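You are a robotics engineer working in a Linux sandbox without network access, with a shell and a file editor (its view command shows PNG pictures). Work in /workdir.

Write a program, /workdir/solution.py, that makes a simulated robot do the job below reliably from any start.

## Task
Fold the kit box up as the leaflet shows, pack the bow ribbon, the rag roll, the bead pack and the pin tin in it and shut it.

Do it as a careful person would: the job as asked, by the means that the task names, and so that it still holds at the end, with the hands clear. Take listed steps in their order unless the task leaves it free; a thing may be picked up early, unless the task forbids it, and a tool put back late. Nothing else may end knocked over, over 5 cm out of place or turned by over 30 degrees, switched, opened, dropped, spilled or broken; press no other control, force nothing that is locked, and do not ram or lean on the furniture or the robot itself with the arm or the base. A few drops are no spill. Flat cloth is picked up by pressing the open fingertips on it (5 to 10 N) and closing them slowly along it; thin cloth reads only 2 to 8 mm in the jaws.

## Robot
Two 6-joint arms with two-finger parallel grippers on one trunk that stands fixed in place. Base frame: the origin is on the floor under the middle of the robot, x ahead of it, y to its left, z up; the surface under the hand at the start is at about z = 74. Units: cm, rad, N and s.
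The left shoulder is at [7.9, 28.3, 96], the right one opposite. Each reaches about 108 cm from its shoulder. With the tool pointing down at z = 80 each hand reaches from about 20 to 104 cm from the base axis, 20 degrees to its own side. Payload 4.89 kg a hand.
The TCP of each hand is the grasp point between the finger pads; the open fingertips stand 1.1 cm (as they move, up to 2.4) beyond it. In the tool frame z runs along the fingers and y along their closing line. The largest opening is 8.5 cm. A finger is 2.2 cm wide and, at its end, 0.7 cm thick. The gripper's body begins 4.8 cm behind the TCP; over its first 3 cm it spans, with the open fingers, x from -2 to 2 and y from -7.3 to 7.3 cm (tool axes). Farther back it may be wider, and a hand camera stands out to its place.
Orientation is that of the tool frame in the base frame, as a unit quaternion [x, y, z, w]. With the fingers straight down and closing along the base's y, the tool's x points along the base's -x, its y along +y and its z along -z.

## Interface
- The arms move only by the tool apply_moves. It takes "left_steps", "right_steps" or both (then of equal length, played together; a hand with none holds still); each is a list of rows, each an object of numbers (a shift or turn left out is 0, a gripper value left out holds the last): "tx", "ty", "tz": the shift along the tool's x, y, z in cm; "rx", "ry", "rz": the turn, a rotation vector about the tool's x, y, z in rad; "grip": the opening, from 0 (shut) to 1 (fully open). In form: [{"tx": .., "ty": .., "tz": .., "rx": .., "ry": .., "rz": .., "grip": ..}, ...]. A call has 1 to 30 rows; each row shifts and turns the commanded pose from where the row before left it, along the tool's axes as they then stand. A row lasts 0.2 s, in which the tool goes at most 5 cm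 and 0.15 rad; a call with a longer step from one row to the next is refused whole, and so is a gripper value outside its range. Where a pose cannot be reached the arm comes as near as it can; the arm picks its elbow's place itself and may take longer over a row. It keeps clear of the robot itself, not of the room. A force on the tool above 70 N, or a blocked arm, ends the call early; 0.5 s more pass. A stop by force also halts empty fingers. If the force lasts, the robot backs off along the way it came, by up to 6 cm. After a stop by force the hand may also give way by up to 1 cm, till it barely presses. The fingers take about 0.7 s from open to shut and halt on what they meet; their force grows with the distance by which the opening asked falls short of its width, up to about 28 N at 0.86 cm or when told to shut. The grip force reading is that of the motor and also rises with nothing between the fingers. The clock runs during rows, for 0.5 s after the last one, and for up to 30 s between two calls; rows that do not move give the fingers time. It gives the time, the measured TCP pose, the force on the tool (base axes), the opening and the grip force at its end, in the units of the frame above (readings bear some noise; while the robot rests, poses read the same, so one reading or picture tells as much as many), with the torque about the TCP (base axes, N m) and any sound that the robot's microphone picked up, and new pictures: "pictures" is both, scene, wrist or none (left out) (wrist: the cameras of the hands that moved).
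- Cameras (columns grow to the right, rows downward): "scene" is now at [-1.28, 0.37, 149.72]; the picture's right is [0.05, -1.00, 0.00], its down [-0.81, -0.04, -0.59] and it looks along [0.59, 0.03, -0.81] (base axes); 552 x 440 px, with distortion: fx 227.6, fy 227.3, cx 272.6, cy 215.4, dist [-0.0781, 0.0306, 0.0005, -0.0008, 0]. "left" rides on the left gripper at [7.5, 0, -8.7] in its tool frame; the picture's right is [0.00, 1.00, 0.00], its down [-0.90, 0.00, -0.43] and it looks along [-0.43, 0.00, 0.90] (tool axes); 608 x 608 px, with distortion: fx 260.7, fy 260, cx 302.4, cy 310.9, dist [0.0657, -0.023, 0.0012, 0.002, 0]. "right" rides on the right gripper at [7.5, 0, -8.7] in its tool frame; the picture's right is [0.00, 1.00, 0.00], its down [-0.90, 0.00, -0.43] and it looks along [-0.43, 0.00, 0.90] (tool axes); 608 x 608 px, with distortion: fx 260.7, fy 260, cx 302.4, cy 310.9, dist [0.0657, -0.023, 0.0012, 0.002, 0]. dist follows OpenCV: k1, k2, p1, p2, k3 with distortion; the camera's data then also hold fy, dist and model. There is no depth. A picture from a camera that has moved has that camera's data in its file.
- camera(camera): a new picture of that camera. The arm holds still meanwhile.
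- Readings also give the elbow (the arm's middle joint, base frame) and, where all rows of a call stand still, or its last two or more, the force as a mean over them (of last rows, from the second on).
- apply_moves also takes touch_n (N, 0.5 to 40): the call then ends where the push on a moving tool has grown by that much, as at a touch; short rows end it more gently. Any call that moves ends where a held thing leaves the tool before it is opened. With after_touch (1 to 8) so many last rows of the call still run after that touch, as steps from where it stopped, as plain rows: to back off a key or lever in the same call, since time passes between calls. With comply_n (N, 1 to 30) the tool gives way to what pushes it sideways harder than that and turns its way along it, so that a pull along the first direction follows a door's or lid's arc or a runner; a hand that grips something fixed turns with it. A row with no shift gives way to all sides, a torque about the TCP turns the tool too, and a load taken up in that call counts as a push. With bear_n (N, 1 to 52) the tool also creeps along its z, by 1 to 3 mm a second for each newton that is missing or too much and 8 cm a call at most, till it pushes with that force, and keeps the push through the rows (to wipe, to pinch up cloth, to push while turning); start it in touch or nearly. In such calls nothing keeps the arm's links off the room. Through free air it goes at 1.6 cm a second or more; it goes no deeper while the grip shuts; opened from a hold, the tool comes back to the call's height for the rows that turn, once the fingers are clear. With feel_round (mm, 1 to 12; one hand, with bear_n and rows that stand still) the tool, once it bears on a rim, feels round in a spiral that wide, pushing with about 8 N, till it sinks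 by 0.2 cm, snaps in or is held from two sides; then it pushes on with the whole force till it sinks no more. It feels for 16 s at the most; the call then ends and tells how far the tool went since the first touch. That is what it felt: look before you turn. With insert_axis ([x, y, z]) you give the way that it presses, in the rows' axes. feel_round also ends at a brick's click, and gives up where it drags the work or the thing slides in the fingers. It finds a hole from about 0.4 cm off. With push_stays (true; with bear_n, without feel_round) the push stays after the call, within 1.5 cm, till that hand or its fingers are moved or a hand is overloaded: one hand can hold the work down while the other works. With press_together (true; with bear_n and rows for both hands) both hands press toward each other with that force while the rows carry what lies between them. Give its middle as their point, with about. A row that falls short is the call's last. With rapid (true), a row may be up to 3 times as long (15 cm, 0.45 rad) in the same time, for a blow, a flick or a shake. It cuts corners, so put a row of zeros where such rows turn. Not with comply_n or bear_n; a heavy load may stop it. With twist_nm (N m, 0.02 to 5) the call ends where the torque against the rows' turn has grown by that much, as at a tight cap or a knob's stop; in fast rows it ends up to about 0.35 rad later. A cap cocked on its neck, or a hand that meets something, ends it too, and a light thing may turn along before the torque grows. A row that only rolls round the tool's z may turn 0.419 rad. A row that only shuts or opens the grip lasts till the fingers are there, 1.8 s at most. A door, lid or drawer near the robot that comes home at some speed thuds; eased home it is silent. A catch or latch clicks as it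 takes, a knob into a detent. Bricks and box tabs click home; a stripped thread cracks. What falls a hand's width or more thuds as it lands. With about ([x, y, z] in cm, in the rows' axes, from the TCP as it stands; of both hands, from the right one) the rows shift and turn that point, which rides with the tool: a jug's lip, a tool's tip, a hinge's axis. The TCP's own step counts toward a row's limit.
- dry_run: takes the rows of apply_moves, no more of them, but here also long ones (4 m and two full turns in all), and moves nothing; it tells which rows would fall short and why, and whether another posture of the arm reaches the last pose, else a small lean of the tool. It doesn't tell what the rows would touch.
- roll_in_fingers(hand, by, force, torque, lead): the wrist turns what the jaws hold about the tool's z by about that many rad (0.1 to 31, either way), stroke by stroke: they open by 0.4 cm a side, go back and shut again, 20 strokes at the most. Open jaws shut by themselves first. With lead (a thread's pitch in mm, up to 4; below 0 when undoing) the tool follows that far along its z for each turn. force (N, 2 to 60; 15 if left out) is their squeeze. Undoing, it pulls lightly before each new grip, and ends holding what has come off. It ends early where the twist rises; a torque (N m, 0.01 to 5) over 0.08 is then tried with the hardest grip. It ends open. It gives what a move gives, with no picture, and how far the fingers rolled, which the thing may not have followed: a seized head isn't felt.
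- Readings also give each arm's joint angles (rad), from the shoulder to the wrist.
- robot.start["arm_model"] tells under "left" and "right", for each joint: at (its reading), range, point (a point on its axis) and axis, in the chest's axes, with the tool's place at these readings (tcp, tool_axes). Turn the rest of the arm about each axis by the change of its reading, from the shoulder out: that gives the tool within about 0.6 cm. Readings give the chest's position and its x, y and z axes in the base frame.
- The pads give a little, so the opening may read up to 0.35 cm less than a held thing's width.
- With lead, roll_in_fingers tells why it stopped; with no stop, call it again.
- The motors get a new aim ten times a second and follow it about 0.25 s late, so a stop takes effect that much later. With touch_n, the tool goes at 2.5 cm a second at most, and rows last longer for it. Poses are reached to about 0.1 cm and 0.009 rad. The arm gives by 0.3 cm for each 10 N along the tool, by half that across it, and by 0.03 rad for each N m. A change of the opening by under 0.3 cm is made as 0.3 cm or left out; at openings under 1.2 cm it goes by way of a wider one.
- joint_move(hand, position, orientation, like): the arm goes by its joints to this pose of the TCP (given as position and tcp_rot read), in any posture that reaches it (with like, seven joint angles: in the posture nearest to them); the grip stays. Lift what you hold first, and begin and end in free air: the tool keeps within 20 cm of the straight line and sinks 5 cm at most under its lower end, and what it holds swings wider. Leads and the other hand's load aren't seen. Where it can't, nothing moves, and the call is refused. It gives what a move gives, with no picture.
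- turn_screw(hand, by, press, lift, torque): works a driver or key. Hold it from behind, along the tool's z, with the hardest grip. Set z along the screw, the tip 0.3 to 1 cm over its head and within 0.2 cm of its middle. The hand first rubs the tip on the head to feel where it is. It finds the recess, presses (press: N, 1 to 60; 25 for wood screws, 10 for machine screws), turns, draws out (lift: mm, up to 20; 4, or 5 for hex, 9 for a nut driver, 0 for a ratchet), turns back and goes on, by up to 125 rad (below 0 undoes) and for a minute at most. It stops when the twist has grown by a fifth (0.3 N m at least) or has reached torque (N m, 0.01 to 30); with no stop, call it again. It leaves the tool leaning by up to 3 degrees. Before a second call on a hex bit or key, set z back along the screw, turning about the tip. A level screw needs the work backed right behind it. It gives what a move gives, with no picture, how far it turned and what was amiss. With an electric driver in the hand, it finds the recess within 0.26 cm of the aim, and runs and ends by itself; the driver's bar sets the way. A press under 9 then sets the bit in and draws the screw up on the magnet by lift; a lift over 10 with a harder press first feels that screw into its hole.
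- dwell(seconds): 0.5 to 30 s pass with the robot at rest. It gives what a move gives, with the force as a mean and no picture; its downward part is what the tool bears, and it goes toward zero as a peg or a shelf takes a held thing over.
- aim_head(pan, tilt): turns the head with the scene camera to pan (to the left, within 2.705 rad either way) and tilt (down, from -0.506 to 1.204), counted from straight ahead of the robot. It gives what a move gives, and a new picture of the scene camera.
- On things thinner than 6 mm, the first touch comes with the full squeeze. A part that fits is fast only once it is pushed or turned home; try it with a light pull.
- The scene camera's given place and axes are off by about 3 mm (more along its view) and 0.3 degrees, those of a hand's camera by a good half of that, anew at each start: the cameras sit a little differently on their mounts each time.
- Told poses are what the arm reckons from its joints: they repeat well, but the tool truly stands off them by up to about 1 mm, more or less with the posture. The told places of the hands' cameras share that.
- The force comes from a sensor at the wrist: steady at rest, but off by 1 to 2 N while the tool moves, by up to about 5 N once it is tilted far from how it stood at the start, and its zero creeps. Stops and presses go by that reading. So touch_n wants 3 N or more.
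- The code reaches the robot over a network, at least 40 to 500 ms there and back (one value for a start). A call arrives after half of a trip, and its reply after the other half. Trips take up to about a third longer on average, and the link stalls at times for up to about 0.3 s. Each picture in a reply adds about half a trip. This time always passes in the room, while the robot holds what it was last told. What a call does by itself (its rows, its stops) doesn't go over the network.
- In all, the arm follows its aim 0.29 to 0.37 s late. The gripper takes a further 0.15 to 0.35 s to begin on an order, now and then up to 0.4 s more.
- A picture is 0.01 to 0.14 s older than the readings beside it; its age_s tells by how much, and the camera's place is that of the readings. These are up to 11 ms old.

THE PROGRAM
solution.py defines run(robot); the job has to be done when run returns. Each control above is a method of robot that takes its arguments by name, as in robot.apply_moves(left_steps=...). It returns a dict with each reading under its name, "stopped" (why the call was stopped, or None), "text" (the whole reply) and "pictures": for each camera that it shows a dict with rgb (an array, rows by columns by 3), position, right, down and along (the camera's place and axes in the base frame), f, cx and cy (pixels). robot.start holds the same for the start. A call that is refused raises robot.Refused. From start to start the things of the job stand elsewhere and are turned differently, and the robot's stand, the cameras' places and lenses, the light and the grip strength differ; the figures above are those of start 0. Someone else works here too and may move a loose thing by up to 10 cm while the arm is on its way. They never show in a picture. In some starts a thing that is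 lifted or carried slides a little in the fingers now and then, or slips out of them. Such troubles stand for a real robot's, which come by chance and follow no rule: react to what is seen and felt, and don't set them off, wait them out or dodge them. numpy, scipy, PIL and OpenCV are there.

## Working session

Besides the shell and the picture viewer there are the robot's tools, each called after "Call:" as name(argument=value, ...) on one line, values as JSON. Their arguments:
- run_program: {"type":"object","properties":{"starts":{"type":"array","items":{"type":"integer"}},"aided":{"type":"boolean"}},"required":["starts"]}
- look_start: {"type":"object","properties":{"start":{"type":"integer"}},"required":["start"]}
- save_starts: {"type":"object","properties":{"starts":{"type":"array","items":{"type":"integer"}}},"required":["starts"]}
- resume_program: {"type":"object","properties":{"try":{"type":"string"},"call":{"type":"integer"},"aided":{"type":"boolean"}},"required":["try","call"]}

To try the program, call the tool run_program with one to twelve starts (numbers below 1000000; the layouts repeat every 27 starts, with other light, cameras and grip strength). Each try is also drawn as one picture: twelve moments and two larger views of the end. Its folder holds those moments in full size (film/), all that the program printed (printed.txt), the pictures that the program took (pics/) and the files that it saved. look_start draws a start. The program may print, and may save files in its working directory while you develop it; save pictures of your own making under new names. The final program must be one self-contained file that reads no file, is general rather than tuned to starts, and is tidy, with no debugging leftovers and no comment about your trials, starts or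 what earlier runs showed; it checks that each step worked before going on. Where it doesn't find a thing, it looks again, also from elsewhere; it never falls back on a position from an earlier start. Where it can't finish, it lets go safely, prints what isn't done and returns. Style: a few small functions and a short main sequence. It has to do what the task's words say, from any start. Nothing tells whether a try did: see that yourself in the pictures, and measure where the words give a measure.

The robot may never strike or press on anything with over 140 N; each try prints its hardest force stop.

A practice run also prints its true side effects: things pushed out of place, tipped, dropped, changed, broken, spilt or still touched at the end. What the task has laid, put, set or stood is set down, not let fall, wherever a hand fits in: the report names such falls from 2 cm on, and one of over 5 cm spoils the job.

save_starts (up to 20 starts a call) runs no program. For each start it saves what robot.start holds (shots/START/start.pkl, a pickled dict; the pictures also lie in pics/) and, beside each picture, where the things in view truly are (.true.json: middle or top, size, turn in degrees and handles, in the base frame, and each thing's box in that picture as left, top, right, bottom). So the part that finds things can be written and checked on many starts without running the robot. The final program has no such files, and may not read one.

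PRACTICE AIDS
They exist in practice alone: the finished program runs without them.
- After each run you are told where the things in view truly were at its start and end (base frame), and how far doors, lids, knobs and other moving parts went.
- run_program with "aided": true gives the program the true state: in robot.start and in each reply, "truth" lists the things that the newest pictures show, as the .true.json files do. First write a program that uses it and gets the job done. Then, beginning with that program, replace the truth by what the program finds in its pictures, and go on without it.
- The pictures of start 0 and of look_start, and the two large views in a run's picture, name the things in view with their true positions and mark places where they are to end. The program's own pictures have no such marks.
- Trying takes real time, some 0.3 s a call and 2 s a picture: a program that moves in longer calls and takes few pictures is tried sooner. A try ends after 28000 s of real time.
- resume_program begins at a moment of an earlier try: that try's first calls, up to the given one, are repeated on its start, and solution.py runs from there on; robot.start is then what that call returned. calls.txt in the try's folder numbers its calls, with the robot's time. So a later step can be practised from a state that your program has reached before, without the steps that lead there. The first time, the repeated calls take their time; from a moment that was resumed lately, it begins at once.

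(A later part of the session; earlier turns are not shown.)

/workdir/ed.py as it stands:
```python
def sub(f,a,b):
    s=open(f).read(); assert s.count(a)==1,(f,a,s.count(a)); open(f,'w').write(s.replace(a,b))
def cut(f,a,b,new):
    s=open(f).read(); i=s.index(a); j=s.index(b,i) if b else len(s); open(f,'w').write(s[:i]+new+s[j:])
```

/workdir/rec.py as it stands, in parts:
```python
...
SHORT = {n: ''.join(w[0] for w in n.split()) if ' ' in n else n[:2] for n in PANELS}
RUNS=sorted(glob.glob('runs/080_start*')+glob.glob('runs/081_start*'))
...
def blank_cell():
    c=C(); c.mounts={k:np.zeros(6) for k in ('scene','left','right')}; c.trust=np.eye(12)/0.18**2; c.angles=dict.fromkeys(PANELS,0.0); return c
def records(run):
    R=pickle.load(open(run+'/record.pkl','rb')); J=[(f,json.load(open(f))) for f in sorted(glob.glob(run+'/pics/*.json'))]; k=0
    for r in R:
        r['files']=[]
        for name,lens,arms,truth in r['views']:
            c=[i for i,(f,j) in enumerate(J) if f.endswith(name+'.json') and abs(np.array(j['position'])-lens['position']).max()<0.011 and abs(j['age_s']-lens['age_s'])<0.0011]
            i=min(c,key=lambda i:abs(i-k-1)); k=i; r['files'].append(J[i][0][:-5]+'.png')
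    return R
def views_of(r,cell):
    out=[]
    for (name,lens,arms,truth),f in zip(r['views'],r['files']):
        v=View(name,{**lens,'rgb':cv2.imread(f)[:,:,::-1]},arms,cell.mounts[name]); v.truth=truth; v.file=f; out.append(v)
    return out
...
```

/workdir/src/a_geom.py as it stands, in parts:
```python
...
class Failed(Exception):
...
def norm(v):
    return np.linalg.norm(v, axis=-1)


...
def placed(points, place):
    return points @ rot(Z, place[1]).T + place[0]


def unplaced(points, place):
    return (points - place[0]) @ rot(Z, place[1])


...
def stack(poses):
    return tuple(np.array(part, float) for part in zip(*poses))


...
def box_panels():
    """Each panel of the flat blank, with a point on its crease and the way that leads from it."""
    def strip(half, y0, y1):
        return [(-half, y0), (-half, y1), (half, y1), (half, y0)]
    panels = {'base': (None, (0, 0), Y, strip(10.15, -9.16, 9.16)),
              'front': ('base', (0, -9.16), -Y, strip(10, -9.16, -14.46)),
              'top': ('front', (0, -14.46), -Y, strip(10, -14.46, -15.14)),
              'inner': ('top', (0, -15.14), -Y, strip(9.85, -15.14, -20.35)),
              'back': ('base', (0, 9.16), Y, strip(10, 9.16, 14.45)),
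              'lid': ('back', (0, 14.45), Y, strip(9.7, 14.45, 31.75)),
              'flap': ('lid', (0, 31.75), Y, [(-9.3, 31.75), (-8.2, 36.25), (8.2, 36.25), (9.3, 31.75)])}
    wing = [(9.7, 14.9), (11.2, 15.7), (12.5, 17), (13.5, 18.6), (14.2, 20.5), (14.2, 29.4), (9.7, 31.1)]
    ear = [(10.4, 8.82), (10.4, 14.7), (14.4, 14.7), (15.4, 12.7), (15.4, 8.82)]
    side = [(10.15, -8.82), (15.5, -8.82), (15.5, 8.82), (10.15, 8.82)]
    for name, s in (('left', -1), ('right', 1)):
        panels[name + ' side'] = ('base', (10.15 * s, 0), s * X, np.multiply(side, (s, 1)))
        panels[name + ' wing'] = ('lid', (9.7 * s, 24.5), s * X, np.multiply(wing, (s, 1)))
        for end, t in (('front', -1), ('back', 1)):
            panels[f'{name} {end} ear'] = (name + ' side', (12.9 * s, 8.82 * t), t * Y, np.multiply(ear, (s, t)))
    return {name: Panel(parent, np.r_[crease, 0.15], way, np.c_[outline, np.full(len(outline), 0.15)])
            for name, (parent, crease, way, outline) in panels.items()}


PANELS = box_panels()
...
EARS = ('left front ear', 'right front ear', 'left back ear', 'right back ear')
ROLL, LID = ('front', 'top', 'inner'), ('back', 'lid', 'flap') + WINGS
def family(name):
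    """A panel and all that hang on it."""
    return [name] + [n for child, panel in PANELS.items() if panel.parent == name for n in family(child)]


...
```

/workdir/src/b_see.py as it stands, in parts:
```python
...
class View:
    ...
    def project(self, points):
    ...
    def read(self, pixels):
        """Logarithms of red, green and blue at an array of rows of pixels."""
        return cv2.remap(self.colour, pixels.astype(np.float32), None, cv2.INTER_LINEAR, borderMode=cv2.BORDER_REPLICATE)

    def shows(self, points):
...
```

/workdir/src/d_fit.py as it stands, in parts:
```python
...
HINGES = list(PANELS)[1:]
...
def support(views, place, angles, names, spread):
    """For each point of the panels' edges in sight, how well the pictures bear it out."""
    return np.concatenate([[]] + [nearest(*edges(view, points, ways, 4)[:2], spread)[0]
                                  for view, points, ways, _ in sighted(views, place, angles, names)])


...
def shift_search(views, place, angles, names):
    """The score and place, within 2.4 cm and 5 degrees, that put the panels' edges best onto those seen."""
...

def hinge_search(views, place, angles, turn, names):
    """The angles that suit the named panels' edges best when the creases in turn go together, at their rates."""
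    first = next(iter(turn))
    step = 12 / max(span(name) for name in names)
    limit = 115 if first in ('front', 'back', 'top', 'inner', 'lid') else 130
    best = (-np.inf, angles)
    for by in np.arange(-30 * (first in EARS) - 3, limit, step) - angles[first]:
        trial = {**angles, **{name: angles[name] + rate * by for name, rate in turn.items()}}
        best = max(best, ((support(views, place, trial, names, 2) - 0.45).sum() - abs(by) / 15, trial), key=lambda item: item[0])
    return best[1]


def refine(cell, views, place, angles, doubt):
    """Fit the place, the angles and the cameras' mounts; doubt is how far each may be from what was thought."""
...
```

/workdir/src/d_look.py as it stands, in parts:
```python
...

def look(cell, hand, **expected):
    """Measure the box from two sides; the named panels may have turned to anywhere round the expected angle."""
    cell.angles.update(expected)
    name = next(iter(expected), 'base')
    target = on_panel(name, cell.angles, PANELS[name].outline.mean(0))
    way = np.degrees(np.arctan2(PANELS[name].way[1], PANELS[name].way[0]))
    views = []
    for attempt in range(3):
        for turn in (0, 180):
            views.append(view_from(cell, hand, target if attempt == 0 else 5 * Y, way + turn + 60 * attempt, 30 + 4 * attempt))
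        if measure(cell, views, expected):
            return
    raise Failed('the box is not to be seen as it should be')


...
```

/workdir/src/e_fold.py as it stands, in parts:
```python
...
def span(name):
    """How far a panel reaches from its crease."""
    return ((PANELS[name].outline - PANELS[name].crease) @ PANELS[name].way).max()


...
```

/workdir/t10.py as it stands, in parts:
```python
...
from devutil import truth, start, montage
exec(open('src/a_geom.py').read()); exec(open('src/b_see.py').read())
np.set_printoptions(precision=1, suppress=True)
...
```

View /workdir/m1.png

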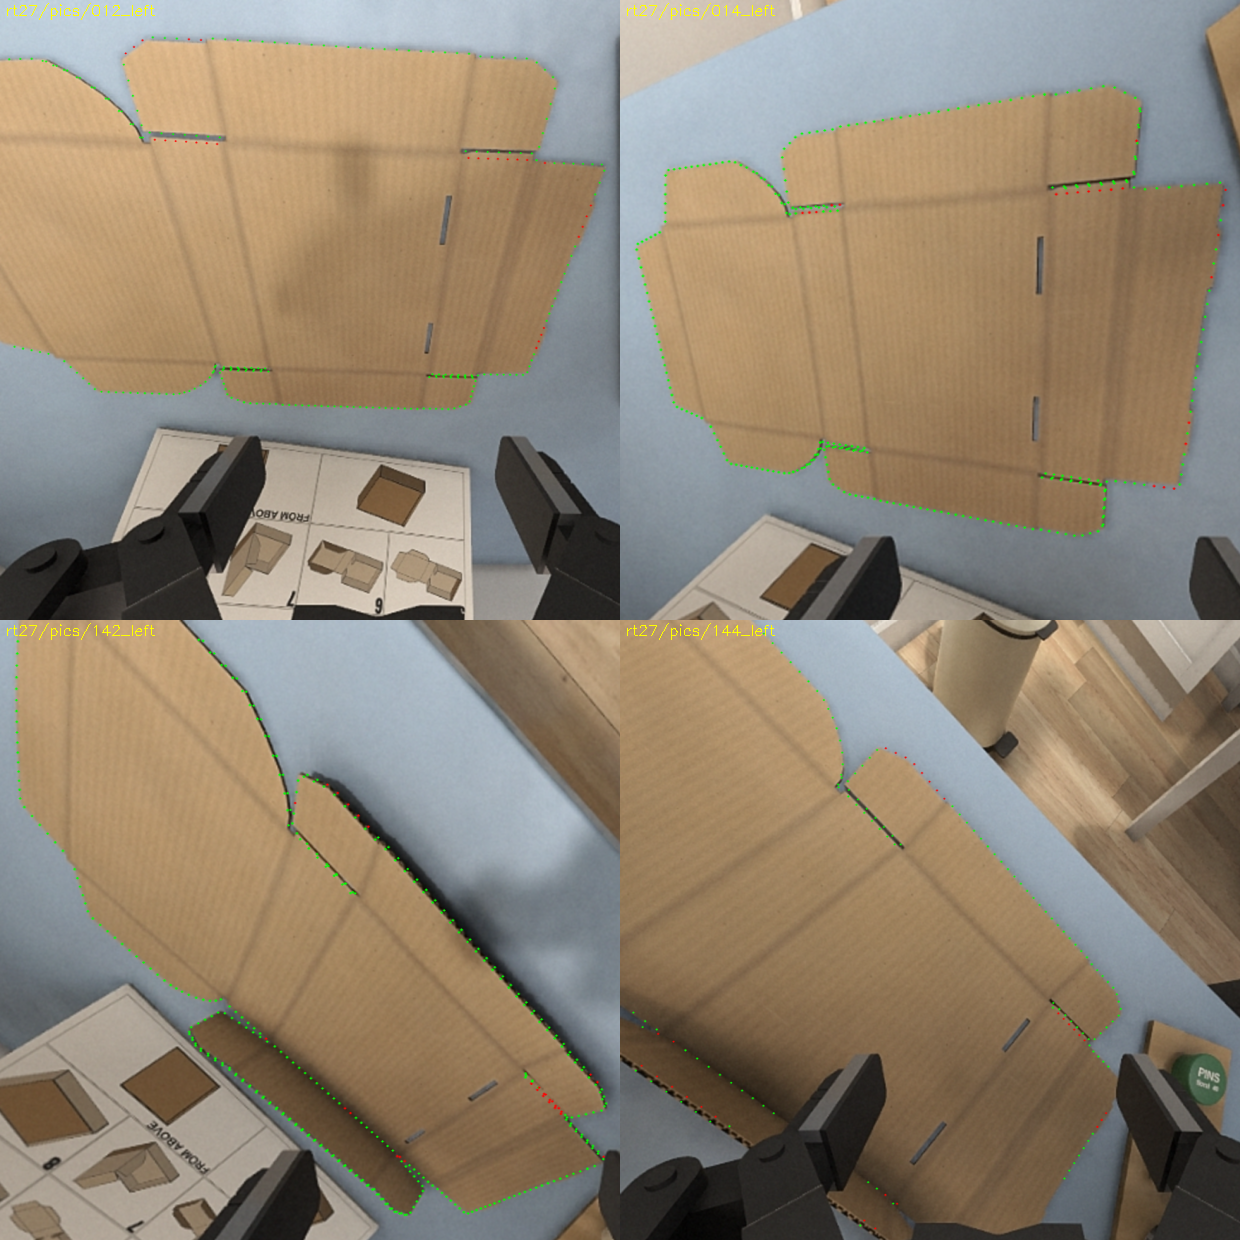

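```bash
cd /workdir && cat > t12.py <<'E'
exec(open('rec.py').read())
ppc=22; xs=np.arange(0,17,1/ppc); ys=np.arange(-22,37.5,1/ppc); G=np.stack(np.meshgrid(xs,ys,0.3,indexing='ij'),-1)[:,:,0]; ims=[]
for run in RUNS:
    r=records(run)[0]; cell=blank_cell(); V=views_of(r,cell); tp,known=r['true']
    p,a,m,cov=refine(cell,V,tp,cell.angles,[.03,.03,.1]+[.01]*14)
    for v in V:
        for s in (1,-1):
            P=placed(G*[s,1,1],p); c=v.read(v.project(P)); ok=cv2.resize(v.shows(P[::8,::8]).astype(np.uint8),c.shape[1::-1])>0
            ok&=norm(P-v.eye)<42
            w=c[...,0]-c[...,2]; ims.append(np.where(ok,np.exp(c.mean(2))*0+w,np.nan).astype(np.float16))
import warnings; warnings.simplefilter('ignore')
M=np.concatenate([np.nanmedian(np.array([i[k:k+30] for i in ims],np.float32),0) for k in range(0,len(xs),30)]); np.save('avg.npy',M)
E
python3 t12.py; cat > t13.py <<'E'
exec(open('rec.py').read())
M=np.nan_to_num(np.load('avg.npy')); ppc=22
lo,hi=np.percentile(M,[10,80]); print(lo,hi)
from skimage import measure as sm
E
python3 - <<'E'
import numpy as np,cv2
M=np.nan_to_num(np.load('/workdir/avg.npy')); ppc=22; lo,hi=np.percentile(M,[10,80]); print(lo,hi)
B=cv2.resize(M,None,fx=3,fy=3,interpolation=cv2.INTER_LINEAR)>(lo+hi)/2
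c=max(cv2.findContours(B.astype(np.uint8),cv2.RETR_EXTERNAL,cv2.CHAIN_APPROX_NONE)[0],key=len)
p=cv2.approxPolyDP(c,3,True)[:,0]; print([(round((q[1]-1)/66,2),round((q[0]-1)/66-22,2)) for q in p.tolist()])
im=np.uint8(np.clip((M-lo)/(hi-lo),0,1.2)*200); cv2.imwrite('/workdir/m1.png',im)
for y in (-18,-16,-13,-11,-10,0,10,12,13.5,25):
    r=M[:,int((y+22)*ppc)]; k=np.where(np.diff((r>(lo+hi)/2)*1))[0]; print(y,[round(float((i+((lo+hi)/2-r[i])/(r[i+1]-r[i]))/ppc),2) for i in k], np.round(r[215:236:2],2) if 9<abs(y)<14 else '')
E
```

```text
-0.1329345703125 0.449462890625
[(-0.02, -20.26), (3.62, -20.27), (4.32, -20.56), (6.91, -20.56), (7.59, -20.27), (9.41, -20.23), (9.55, -20.11), (9.64, -19.68), (9.86, -15.09), (9.97, -14.71), (10.14, -14.59), (10.33, -14.58), (10.56, -14.74), (10.85, -14.83), (14.15, -14.8), (14.44, -14.53), (15.14, -13.17), (15.3, -12.68), (15.29, -9.23), (15.48, -8.47), (15.5, 2.23), (15.48, 8.3), (15.44, 8.74), (15.27, 9.26), (15.26, 12.86), (14.47, 14.45), (14.18, 14.79), (10.79, 14.8), (10.53, 14.65), (10.32, 14.2), (9.83, 14.77), (9.88, 14.98), (10.0, 15.09), (10.62, 15.29), (11.45, 15.86), (12.33, 16.8), (13.29, 18.23), (14.17, 20.03), (14.23, 23.36), (14.2, 29.17), (13.91, 29.47), (10.12, 30.97), (9.92, 31.14), (9.74, 31.64), (9.36, 31.86), (9.18, 32.11), (8.18, 35.82), (8.03, 36.14), (7.8, 36.26), (-0.02, 36.26)]
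-18 [9.73] 
-16 [9.84] 
-13 [15.21] [0.46 0.45 0.45 0.44 0.42 0.4  0.41 0.43 0.42 0.42 0.42]
-11 [15.31] [0.45 0.45 0.45 0.44 0.42 0.4  0.41 0.43 0.43 0.41 0.41]
-10 [15.3] [0.45 0.44 0.43 0.42 0.41 0.39 0.38 0.4  0.4  0.4  0.41]
0 [15.49] 
10 [15.29] [0.42 0.4  0.37 0.32 0.26 0.22 0.18 0.22 0.28 0.34 0.37]
12 [15.3] [0.43 0.41 0.38 0.34 0.28 0.25 0.22 0.25 0.3  0.34 0.39]
13.5 [14.97] [0.43 0.41 0.38 0.33 0.26 0.22 0.19 0.22 0.29 0.34 0.37]
25 [14.22] 
```

View /workdir/m1.png

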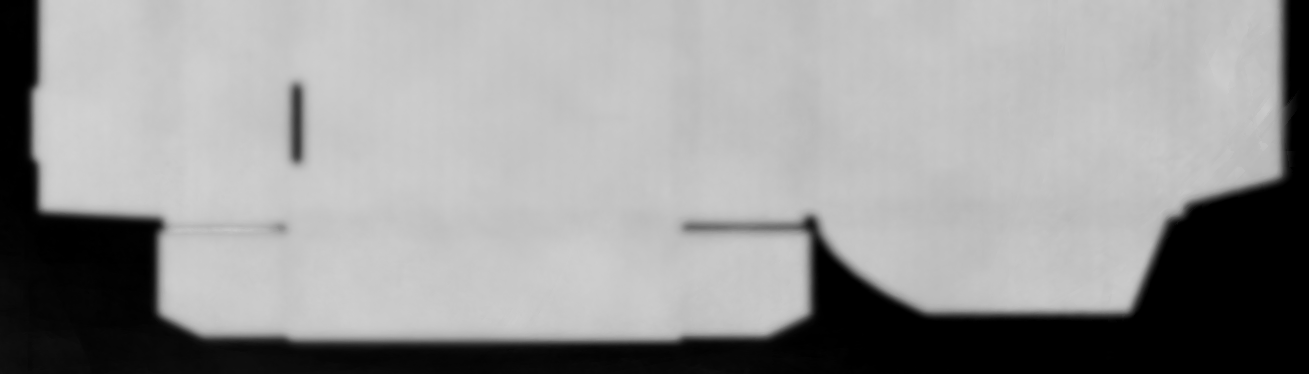

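```bash
cd /workdir && python3 - <<'E'
from ed import *
f='src/a_geom.py'
cut(f,"              'front': ('base'","    side = [","""              'front': ('base', (0, -9.16), -Y, strip(10.3, -9.16, -14.46)),
              'top': ('front', (0, -14.46), -Y, strip(9.85, -14.46, -15.14)),
              'inner': ('top', (0, -15.14), -Y, [(-9.85, -15.14), (-9.6, -20.3), (9.6, -20.3), (9.85, -15.14)]),
              'back': ('base', (0, 9.16), Y, strip(10.15, 9.16, 14.45)),
              'lid': ('back', (0, 14.45), Y, strip(9.7, 14.45, 31.75)),
              'flap': ('lid', (0, 31.75), Y, [(-9.3, 31.75), (-8.05, 36.25), (8.05, 36.25), (9.3, 31.75)])}
    wing = [(9.7, 14.9), (11.45, 15.85), (12.9, 17.55), (14.2, 20.1), (14.2, 29.35), (9.7, 31.15)]
    ear = [(10.45, 8.82), (10.45, 14.8), (14.3, 14.8), (15.3, 12.85), (15.3, 8.82)]
""")
sub('src/d_fit.py',"""    first = next(iter(turn))
    step = 12 / max(span(name) for name in names)
    limit = 115 if first in ('front', 'back', 'top', 'inner', 'lid') else 130
    best = (-np.inf, angles)
    for by in np.arange(-30 * (first in EARS) - 3, limit, step) - angles[first]:
        trial = {**angles, **{name: angles[name] + rate * by for name, rate in turn.items()}}
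        best = max(best, ((support(views, place, trial, names, 2) - 0.45).sum() - abs(by) / 15, trial), key=lambda item: item[0])
    return best[1]
""","""    step, best = 1.5 if 'lid' in names else 3, (-np.inf, angles)
    for angle in np.arange(-30 if name in EARS else -3, 100 if name in ROLL + LID[:2] else 125, step):
        trial = {**angles, name: angle}
        if name == 'inner':
            trial['top'] = angle
        if name == 'back' and angles['lid'] > 5:
            trial['lid'] += angles['back'] - angle
        score = (support(views, place, trial, names, 2) - 0.45).sum() - abs(angle - angles[name]) / 15
        best = max(best, (score, trial), key=lambda item: item[0])
    return best[1]
""")
sub('src/d_fit.py','''def hinge_search(views, place, angles, turn, names):
    """The angles that suit the named panels' edges best when the creases in turn go together, at their rates."""
''','''def hinge_search(views, place, angles, name):
    """The angles with that bend of one crease which suits the pictures best."""
    names = family(name)
''')
E
cat >> src/d_fit.py <<'E'


def fit(cell, views, expected, starts):
    """The mean support of the edges, and the box's place, angles, the mounts and their covariance."""
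    moved = [name for hinge in expected for name in family(hinge)]
    steady = [name for name in PANELS if name not in moved]
    place = max((shift_search(views, start, cell.angles, steady) for start in starts), key=lambda item: item[0])[1]
    doubt, fits = [1, 1, 2] + [8 if name in moved else 3 for name in HINGES], []
    for share in (1, 0.4)[:len(expected) or 1]:
        angles = {**cell.angles, **{name: share * angle for name, angle in expected.items()}}
        for name in [name for name in expected if name != 'top'] * min(len(expected), 2):
            angles = hinge_search(views, place, angles, name)
        for name in [name for name in moved if name in EARS and name not in expected]:
            angles = hinge_search(views, place, angles, name)
        found = refine(cell, views, place, angles, doubt)
        weights = support(views, *found[:2], PANELS, 1.5)
        fits.append(((weights - 0.45).sum(), weights.sum() / (len(weights) + 20), found))
    return max(fits, key=lambda item: item[0])[1:]
E
cat > t14.py <<'E'
exec(open('rec.py').read())
E=[]; G=[]
for run in RUNS[int(sys.argv[1])::int(sys.argv[2])]:
    R=records(run); cell=blank_cell(); t0=time.time(); n=0
    for i,r in enumerate(R):
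        if r['kind']!='measure' or r['true'][0] is None: continue
        V=views_of(r,cell); tp,known=r['true']; ex=r['expected']; n+=1
        if 'lid' in ex and 'back' not in ex: ex={**ex,'back':88}
        ex={k:ex[k] for k in PANELS if k in ex}
        if not ex and r['angles']['lid']==58: cell.angles.update(back=90,lid=58)
        cell.angles.update(ex); place=r['place']
        if abs(place[1]-tp[1])>4.5: place=(place[0],tp[1]+2)
        s,(p,a,m,cov)=fit(cell,V,ex,[place]); sd=np.sqrt(np.diag(cov)); d=unplaced(p[0],tp)[:2]
        own=[support(V,p,a,[k],1.5) for k in ex]
        bad={k:a[k]-known[k] for k in known if abs(a[k]-known[k])>3.5}
        E.append((*d,p[1]-tp[1],s,*sd[:3],*[a[k]-known.get(k,np.nan) if k in ex else np.nan for k in HINGES]))
        if bad or norm(d)>0.25 or abs(p[1]-tp[1])>0.6 or s<0.6 or any(len(o)<12 or o.mean()<0.5 for k,o in zip(ex,own) if k!='top'):
            print(run[5:],i,[SHORT[k] for k in ex],d,'%.1f'%(p[1]-tp[1]),'s %.2f'%s,' '.join('%s %.0f/%.0f(%.0f)'%(SHORT[k],a[k],known[k],sd[3+HINGES.index(k)]) for k in bad),['%d:%.2f'%(len(o),o.sum()/max(len(o),1)) for o in own],flush=True)
        cell.angles=a if s>0.55 and not any(abs(x)>12 for x in bad.values()) else {**a,**known}
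        if s>0.6: cell.mounts.update(m); cell.trust=np.linalg.inv(cov[-12:,-12:])
    print('#',run[5:],'%.1fs each'%((time.time()-t0)/n),cell.mounts['left'],cell.mounts['right'],flush=True)
E=np.array(E); print('median abs',np.nanmedian(np.abs(E),0)); print('95%',np.nanpercentile(np.abs(E),95,0)); print('mean',np.nanmean(E,0)); print(HINGES)
E
cut -c1-260 mock1.txt | grep -v 'OK' ; grep -c OK mock1.txt; export OMP_NUM_THREADS=1; (python3 t14.py 0 4 > o0.txt 2>&1 &); python3 t14.py 1 4 > o1.txt 2>&1; sleep 20; cat o0.txt o1.txt | cut -c1-200
```

```text
    left job room [-0.3  0.6 -6.4 -7.3] joints [-0.3  0.6 -6.4 -7.3] things [6.2 6.2 4.1 4.2] [38 38 38 38]
    right job room [ 2.9 -1.1 -1.7  2.5] joints [ 2.9 -1.1 -1.7  2.5] things [ 9.3 10.   9.8  9.8] [37 42 42 42]
6 | rais: r1.0 slide([ 0. -2.] 30) FAILED there is no room for the hands in ['raise_sides', 'fold_up', 'approach', 'approach', 'make_room', 'slide', 'slide', 'bring'] 6s 412 rows
13
080_start1 30 ['fr', 'to', 'in'] [-0.08 -0.05] -0.0 s 0.72 ls 86/90(1) lfe 94/90(3) ['41:0.87', '54:0.91', '85:0.86']
080_start1 32 ['lw'] [-0.07  0.07] -0.1 s 0.69 lfe 94/90(3) ['75:0.80']
080_start1 34 ['lw'] [-0.07  0.07] -0.1 s 0.71 lfe 94/90(3) ['75:0.77']
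080_start1 36 ['lw'] [-0.08  0.01] -0.1 s 0.70 lfe 94/90(3) ['75:0.75']
080_start1 38 ['lw'] [-0.06  0.03] -0.1 s 0.70 lfe 94/90(3) ['130:0.74']
080_start1 40 ['lw'] [-0.06  0.03] -0.0 s 0.72 lfe 94/90(3) ['136:0.81']
080_start1 42 [] [-0.11 -0.07] 0.0 s 0.74 lfe 94/90(3) []
080_start1 62 ['ba'] [-0.02 -0.04] -0.1 s 0.67 lfe 95/90(3) ['56:0.60']
080_start1 65 [] [-0.11 -0.05] -0.2 s 0.73 lfe 95/90(3) []
080_start1 67 ['ba', 'li'] [-0.05 -0.13] -0.2 s 0.66 li 23/19(4) ['23:0.75', '0:0.00']
080_start1 70 ['ba', 'li', 'fl'] [0.11 5.19] -0.2 s 0.46 ba 98/48(3) li -3/37(4) lfe 95/90(3) lbe 94/90(3) ['36:0.32', '0:0.00', '80:0.86']
080_start1 72 [] [0.03 0.15] -0.1 s 0.66 ba 89/85(1) li 60/65(1) lbe 90/94(3) []
080_start1 73 ['ba', 'li', 'fl'] [-0.02  0.21] -0.1 s 0.84 fl 72/86(3) ['1:0.76', '48:0.90', '68:0.95']
# 080_start1 1.0s each [ 0.11  0.07 -0.15 -0.04  0.04 -0.03] [-0.06 -0.1   0.09 -0.   -0.04  0.03]
081_start30 32 ['fr', 'to', 'in'] [-0.09  0.06] -0.1 s 0.70 to 93/88(5) ['50:0.76', '54:0.92', '94:0.75']
081_start30 34 ['lw'] [-0.01  0.11] 0.1 s 0.71 to 93/88(3) ['75:0.82']
081_start30 36 ['lw'] [-0.04  0.1 ] 0.1 s 0.71 to 92/88(3) ['75:0.82']
081_start30 38 ['lw'] [-0.06  0.03] 0.1 s 0.72 to 92/88(3) ['75:0.83']
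# 081_start30 0.7s each [ 0.02  0.07 -0.16 -0.03 -0.04  0.04] [-0.03  0.03 -0.49 -0.03  0.05 -0.07]
081_start34 54 ['fr', 'to', 'in'] [0.12 0.05] 0.2 s 0.60 in 95/89(5) rs 81/89(2) rfe 93/90(2) ['52:0.81', '54:0.90', '91:0.75']
081_start34 56 [] [0.07 0.01] 0.1 s 0.61 to 93/89(2) in 95/90(2) rs 82/89(2) rfe 93/90(2) []
081_start34 58 ['lw'] [ 0.05 -0.02] 0.0 s 0.73 rs 84/89(2) ['73:0.84']
081_start34 60 ['lw'] [ 0.04 -0.  ] -0.0 s 0.76 rs 85/89(2) ['73:0.85']
081_start34 70 ['rw'] [-0.12 -0.06] -0.3 s 0.74 rfe 94/90(3) ['75:0.78']
081_start34 72 ['rw'] [-0.12  0.  ] -0.1 s 0.76 rfe 93/90(3) ['75:0.80']
081_start34 74 ['rw'] [-0.09 -0.03] -0.1 s 0.76 rfe 93/90(3) ['75:0.78']
081_start34 76 ['rw'] [-0.02 -0.04] 0.0 s 0.77 rfe 93/90(3) ['132:0.76']
081_start34 78 ['rw'] [-0.04 -0.06] 0.0 s 0.75 rfe 93/90(3) ['136:0.74']
081_start34 100 ['ba'] [-0.01  0.07] -0.2 s 0.70 fl 66/70(7) lfe 94/90(2) rfe 94/90(2) ['22:0.83']
081_start34 102 ['ba'] [ 0.02 -0.01] -0.2 s 0.70 in 94/90(2) fl 65/70(7) lfe 94/90(3) rfe 94/90(2) ['22:0.81']
081_start34 104 ['ba'] [0.03 0.  ] 0.0 s 0.69 fl 64/70(7) lfe 94/90(3) rfe 94/90(2) ['22:0.83']
081_start34 106 ['ba'] [ 0.02 -0.01] -0.1 s 0.71 fl 64/70(6) lfe 94/90(3) rfe 94/90(3) ['22:0.83']
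# 081_start34 0.6s each [ 0.01 -0.01 -0.1   0.    0.03 -0.05] [ 0.06 -0.05 -0.   -0.15 -0.09  0.01]
081_start45 34 ['fr', 'to', 'in'] [ 0.07 -0.02] 0.1 s 0.65 in 94/88(5) ['50:0.82', '54:0.90', '94:0.75']
081_start45 56 ['fl'] [0.13 0.27] -0.1 s 0.63 fl 3/12(5) ['84:0.76']
081_start45 58 ['fl'] [0.14 0.37] -0.0 s 0.61 fl 5/20(5) ['84:0.72']
081_start45 64 ['ba'] [ 0.01 -0.03] -0.2 s 0.64 in 93/89(2) lfe 94/90(2) ['56:0.60']
# 081_start45 0.4s each [ 0.11  0.03 -0.03  0.02  0.09  0.04] [-0.08  0.12  0.12 -0.04 -0.04 -0.02]
median abs [0.04 0.04 0.06 0.73 0.1  0.1  0.26 0.28 2.51 4.64 0.39 3.55 0.83 0.82 1.15 0.75 0.41 0.78 0.58 0.61 0.49]
95% [ 0.13  0.13  0.2   0.78  0.13  0.17  0.33  0.48  4.7   5.92 32.78 36.36 14.37  1.92  3.14  1.04  0.54  1.79  1.9   1.25  0.67]
mean [ -0.01   0.04  -0.03   0.72   0.1    0.11   0.26  -0.12   1.93   4.56   5.84 -12.06  -2.3    0.57  -0.99   0.38  -0.29   0.05  -0.44   0.62   0.16]
['front', 'top', 'inner', 'back', 'lid', 'flap', 'left side', 'left wing', 'left front ear', 'left back ear', 'right side', 'right wing', 'right front ear', 'right back ear']
080_start14 14 ['rs'] [0.11 0.09] 0.2 s 0.69 rs 10/19(2) rfe 4/0(4) ['66:0.59']
080_start14 61 ['ba', 'li'] [0.03 0.06] 0.1 s 0.74 ba 37/41(3) li 24/18(3) rfe 93/90(2) ['23:0.61', '0:0.00']
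080_start14 64 ['ba', 'li', 'fl'] [0.08 0.02] -0.0 s 0.83 fl 72/87(3) rfe 93/90(3) ['0:0.00', '48:0.86', '70:0.92']
# 080_start14 0.9s each [ 0.08 -0.08  0.01 -0.07  0.05 -0.05] [ 0.14  0.06  0.09 -0.2   0.09  0.08]
081_start31 16 ['rs'] [0.08 0.1 ] 0.1 s 0.74 rs 9/12(2) ['66:0.77']
081_start31 22 ['rs'] [-0.17  0.04] -0.3 s 0.72 rbe 4/0(3) ['66:0.75']
081_start31 50 ['rw'] [-0.15 -0.01] -0.4 s 0.71 rw 9/16(3) ['75:0.71']
081_start31 64 ['fl'] [-0.25 -0.08] -0.3 s 0.66  ['138:0.70']
081_start31 66 ['ba'] [-0.25  0.07] -0.5 s 0.63 in 93/88(2) ['56:0.62']
081_start31 71 ['ba', 'li'] [-0.27  0.19] -0.1 s 0.60 ba 33/41(2) li 31/19(3) ['23:0.45', '24:0.41']
081_start31 74 ['ba', 'li', 'fl'] [-0.09 -0.04] 0.0 s 0.79 fl 74/87(3) ['1:0.46', '48:0.84', '45:0.92']
# 081_start31 1.0s each [ 0.05  0.03 -0.2   0.03  0.04  0.02] [ 0.03  0.09  0.14 -0.01  0.08 -0.07]
# 081_start36 0.7s each [-0.01  0.03  0.1  -0.04 -0.02 -0.03] [-0.06 -0.    0.04 -0.14  0.02  0.06]
# 081_start46 0.4s each [-0.04  0.03  0.07 -0.05 -0.02  0.03] [ 0.06 -0.05  0.05 -0.02  0.07  0.09]
median abs [0.06 0.04 0.12 0.73 0.1  0.1  0.25 0.33 0.92 1.65 0.47 3.55 1.43 0.64 0.69 0.38 0.37 0.65 0.69 0.44 0.26]
95% [ 0.17  0.13  0.29  0.78  0.13  0.17  0.34  0.35  1.12  2.    7.88 10.84 14.01  2.    1.7   0.56  0.56  4.59  4.99  0.59  0.4 ]
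mean [-0.01 -0.02 -0.07  0.73  0.1   0.11  0.25 -0.18 -0.92  1.65 -2.8   4.47 -3.09  0.48 -0.13 -0.23  0.37 -0.67 -0.78  0.44  0.26]
['front', 'top', 'inner', 'back', 'lid', 'flap', 'left side', 'left wing', 'left front ear', 'left back ear', 'right side', 'right wing', 'right front ear', 'right back ear']
```

```bash
cd /workdir && ls && wc -l src/* && cat mock1.txt | tail -40
```

```text
avg.npy
devutil.py
ed.py
exp.py
layouts.pkl
m1.png
m2.png
mk.sh
mock.py
mock1.txt
mont.py
o0.txt
o1.txt
o2.txt
old
p.sh
pics
rec.py
runs
shots
show_truth.py
solution.py
src
start0
t10.py
t11.py
t12.py
t13.py
t14.py
t7.py
t8.py
t9.py
  279 src/a_geom.py
  139 src/b_see.py
  206 src/c_rig.py
  138 src/d_fit.py
  117 src/d_look.py
   53 src/dev.py
  384 src/e_fold.py
   55 src/f_pack.py
   32 src/g_main.py
   92 src/z_dev.py
 1495 total
0 | rais: l2.4 l2.1 | lfe: l2.5 | rfe: l2.5 | lbe: slide([-2. -4.] -12) r1.9 | rbe: r2.5 | f: r2.3 | roll: r1.8 | lw: r2.3 | rw: slide([-4.  0.] 18) r1.8 | f: r2.5 | b: r2.5 | rais: r2.5 | shut: l1.9 OK 10s 4044 rows
1 | rais: r1.6 r0.5 !bend_over j0.9 a33.8 f-0.3 !bend_over j0.9 a34.0 f-0.3 | lfe: r2.5 | rfe: r2.5 | lbe: r2.5 | rbe: r2.5 | f: r1.7 | roll: r2.5 | lw: r2.5 | rw: r0.3 | f: r2.5 | b: r2.5 | rais: r2.5 | shut: slide([-2.  4.] 0) l1.5 OK 7s 4057 rows
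2 | rais: r2.3 slide([2. 2.] 0) r1.5 | lfe: l2.0 | rfe: r2.5 | lbe: r0.7 | rbe: r2.5 | f: r2.5 | roll: r2.5 | lw: r0.9 | rw: r1.0 | f: r1.7 | b: r2.5 | rais: r2.5 | shut: l0.9 OK 9s 4390 rows
3 | rais: r2.1 r1.6 | lfe: l2.5 | rfe: r2.5 | lbe: slide([-2. -2.] -6) r1.9 | rbe: r2.5 | f: r2.5 | roll: r2.2 | lw: r1.4 | rw: slide([-2.  2.] 12) r1.6 | f: r2.4 | b: r2.5 | rais: r2.5 | shut: l1.9 OK 9s 4160 rows
4 | rais: r0.8 r0.6 | lfe: r1.1 | rfe: slide([6. 0.] -6) r1.6 | lbe: r2.5 | rbe: r2.5 | f: r1.7 | roll: r2.5 | lw: r2.5 | rw: r2.5 | f: r2.5 | b: r2.5 | rais: r2.5 | shut: slide([-2.  8.] 6) l1.6 OK 14s 4243 rows
5 | rais: r1.9 slide([2. 0.] 0) r1.9 | lfe: r0.9 | rfe: slide([ 8. -2.] -24) r1.7 | lbe: r2.5 | rbe: r2.5 | f: r0.3 | roll: r2.5 | lw: r2.5 | rw: r2.5 | f: r2.5 | b: r2.5 | rais: r2.5 | shut: slide([-2.  6.] 12) l1.6 OK 18s 4267 rows
    left job room [-0.3  0.6 -6.4 -7.3] joints [-0.3  0.6 -6.4 -7.3] things [6.2 6.2 4.1 4.2] [38 38 38 38]
    right job room [ 2.9 -1.1 -1.7  2.5] joints [ 2.9 -1.1 -1.7  2.5] things [ 9.3 10.   9.8  9.8] [37 42 42 42]
6 | rais: r1.0 slide([ 0. -2.] 30) FAILED there is no room for the hands in ['raise_sides', 'fold_up', 'approach', 'approach', 'make_room', 'slide', 'slide', 'bring'] 6s 412 rows
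7 | rais: r1.9 slide([2. 0.] 0) r2.1 | lfe: r0.7 | rfe: slide([8. 0.] -24) r2.2 | lbe: r2.5 | rbe: r2.5 | f: r1.4 | roll: r2.5 | lw: r2.5 | rw: r2.5 | f: r2.5 | b: r2.5 | rais: r2.5 | shut: slide([-2. 10.] 6) l1.5 OK 22s 4358 rows
8 | rais: r2.1 r1.1 | lfe: r1.9 | rfe: l2.5 | lbe: r2.5 | rbe: r2.5 | f: r2.5 | roll: r1.8 | lw: slide([0. 0.] 6) r2.0 | rw: slide([0. 2.] 6) r2.3 | f: r2.5 | b: r2.5 | rais: r2.5 | shut: l1.9 OK 9s 4129 rows
9 | rais: r1.9 slide([4. 0.] 0) r1.9 | lfe: r1.1 | rfe: slide([8. 0.] -18) r1.6 | lbe: r2.5 | rbe: r2.5 | f: r0.8 | roll: r2.5 | lw: r2.5 | rw: r2.5 | f: r2.5 | b: r2.5 | rais: r2.5 | shut: slide([-2.  6.] 6) l1.8 OK 22s 4378 rows
10 | rais: r2.4 l1.0 | lfe: l2.5 | rfe: r2.5 | lbe: slide([-2. -2.] -6) r1.8 | rbe: r2.5 | f: r2.5 | roll: r2.3 | lw: r1.7 | rw: slide([-4.  4.] 12) r1.6 | f: r2.5 | b: r2.5 | rais: r2.5 | shut: l1.9 OK 10s 4199 rows
11 | rais: r1.9 r1.4 | lfe: r1.0 | rfe: slide([4. 2.] -30) l1.5 | lbe: r2.5 | rbe: slide([2. 0.] 0) r1.8 | f: slide([ 0. -2.] 18) r2.0 | roll: r2.4 | lw: r2.0 | rw: r2.5 | f: r2.5 | b: r2.5 | rais: r2.5 | shut: slide([0. 4.] 6) l1.8 OK 20s 4360 rows
12 | rais: l2.4 l2.1 | lfe: l2.5 | rfe: l2.5 | lbe: r1.4 | rbe: l2.5 | f: l2.5 | roll: slide([-2.  0.] -6) l2.1 | lw: slide([0. 4.] 12) r1.8 | rw: slide([2. 4.] 0) l1.5 | f: r2.5 | b: r2.5 | rais: l2.5 | shut: l1.9 OK 9s 4251 rows
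13 | rais: l1.7 r1.4 | lfe: l2.5 | rfe: l2.5 | lbe: slide([-4. -4.] -18) r2.3 | rbe: r2.5 | f: r2.5 | roll: r2.4 | lw: r2.1 | rw: slide([-2.  0.] 12) r1.5 | f: r2.5 | b: r2.5 | rais: r2.5 | shut: l1.9 OK 11s 4128 rows
14 | rais: r2.4 slide([2. 2.] 0) l2.1 | lfe: l2.5 | rfe: r2.5 | lbe: slide([-2.  0.] -6) r2.2 | rbe: r2.5 | f: r2.5 | roll: r1.9 | lw: r2.4 | rw: slide([-2.  0.] 12) r1.6 | f: r2.5 | b: r2.5 | rais: r2.5 | shut: l1.9 OK 11s 4244 rows
15 | rais: r1.5 l0.6 | lfe: slide([-2. -2.] 6) l1.5 | rfe: r2.5 | lbe: slide([-2. -2.] -6) r1.8 | rbe: r2.5 | f: r2.5 | roll: r2.1 | lw: r1.6 | rw: r0.4 | f: r2.5 | b: r2.5 | rais: r2.5 | shut: l1.9 OK 14s 4349 rows
16 | rais: slide([ 4. -6.] 0) r1.9 r1.1 | lfe: r1.1 | rfe: slide([ 6. -2.] -18) r1.8 | lbe: r2.5 | rbe: r2.0 | f: slide([2. 0.] 0) r1.7 | roll: r2.5 | lw: r2.5 | rw: r2.5 | f: r2.5 | b: r2.5 | rais: r2.5 | shut: slide([-6.  8.] 12) l1.7 OK 37s 4301 rows
17 | rais: r2.4 r2.3 | lfe: r1.1 | rfe: r2.5 | lbe: slide([-2.  0.] 0) r1.6 | rbe: r2.5 | f: r2.5 | roll: r2.2 | lw: r0.7 | rw: r0.5 | f: r2.5 | b: r2.5 | rais: r2.5 | shut: l1.9 OK 16s 3949 rows
18 | rais: r2.0 r1.4 | lfe: r1.1 | rfe: slide([6. 4.] -6) r1.8 | lbe: r2.5 | rbe: r2.5 | f: r2.3 | roll: r2.5 | lw: r0.9 | rw: r2.5 | f: r2.5 | b: r1.7 | rais: r2.5 | shut: slide([-6. 10.] 18) l1.7 OK 34s 4202 rows
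19 | rais: r1.2 slide([0. 2.] 12) r1.9 | lfe: r0.5 | rfe: r2.5 | lbe: slide([0. 0.] -48) r2.3 | rbe: r2.5 | f: r2.1 | roll: slide([ 0. -2.] 18) r1.5 | lw: slide([-10.   6.] 30) r1.6 | rw: slide([0. 2.] 6) r1.3 | f: r2.4 | b: r2.5 | rais: r2.5 | shut: l1.9 OK 38s 4536 rows
```

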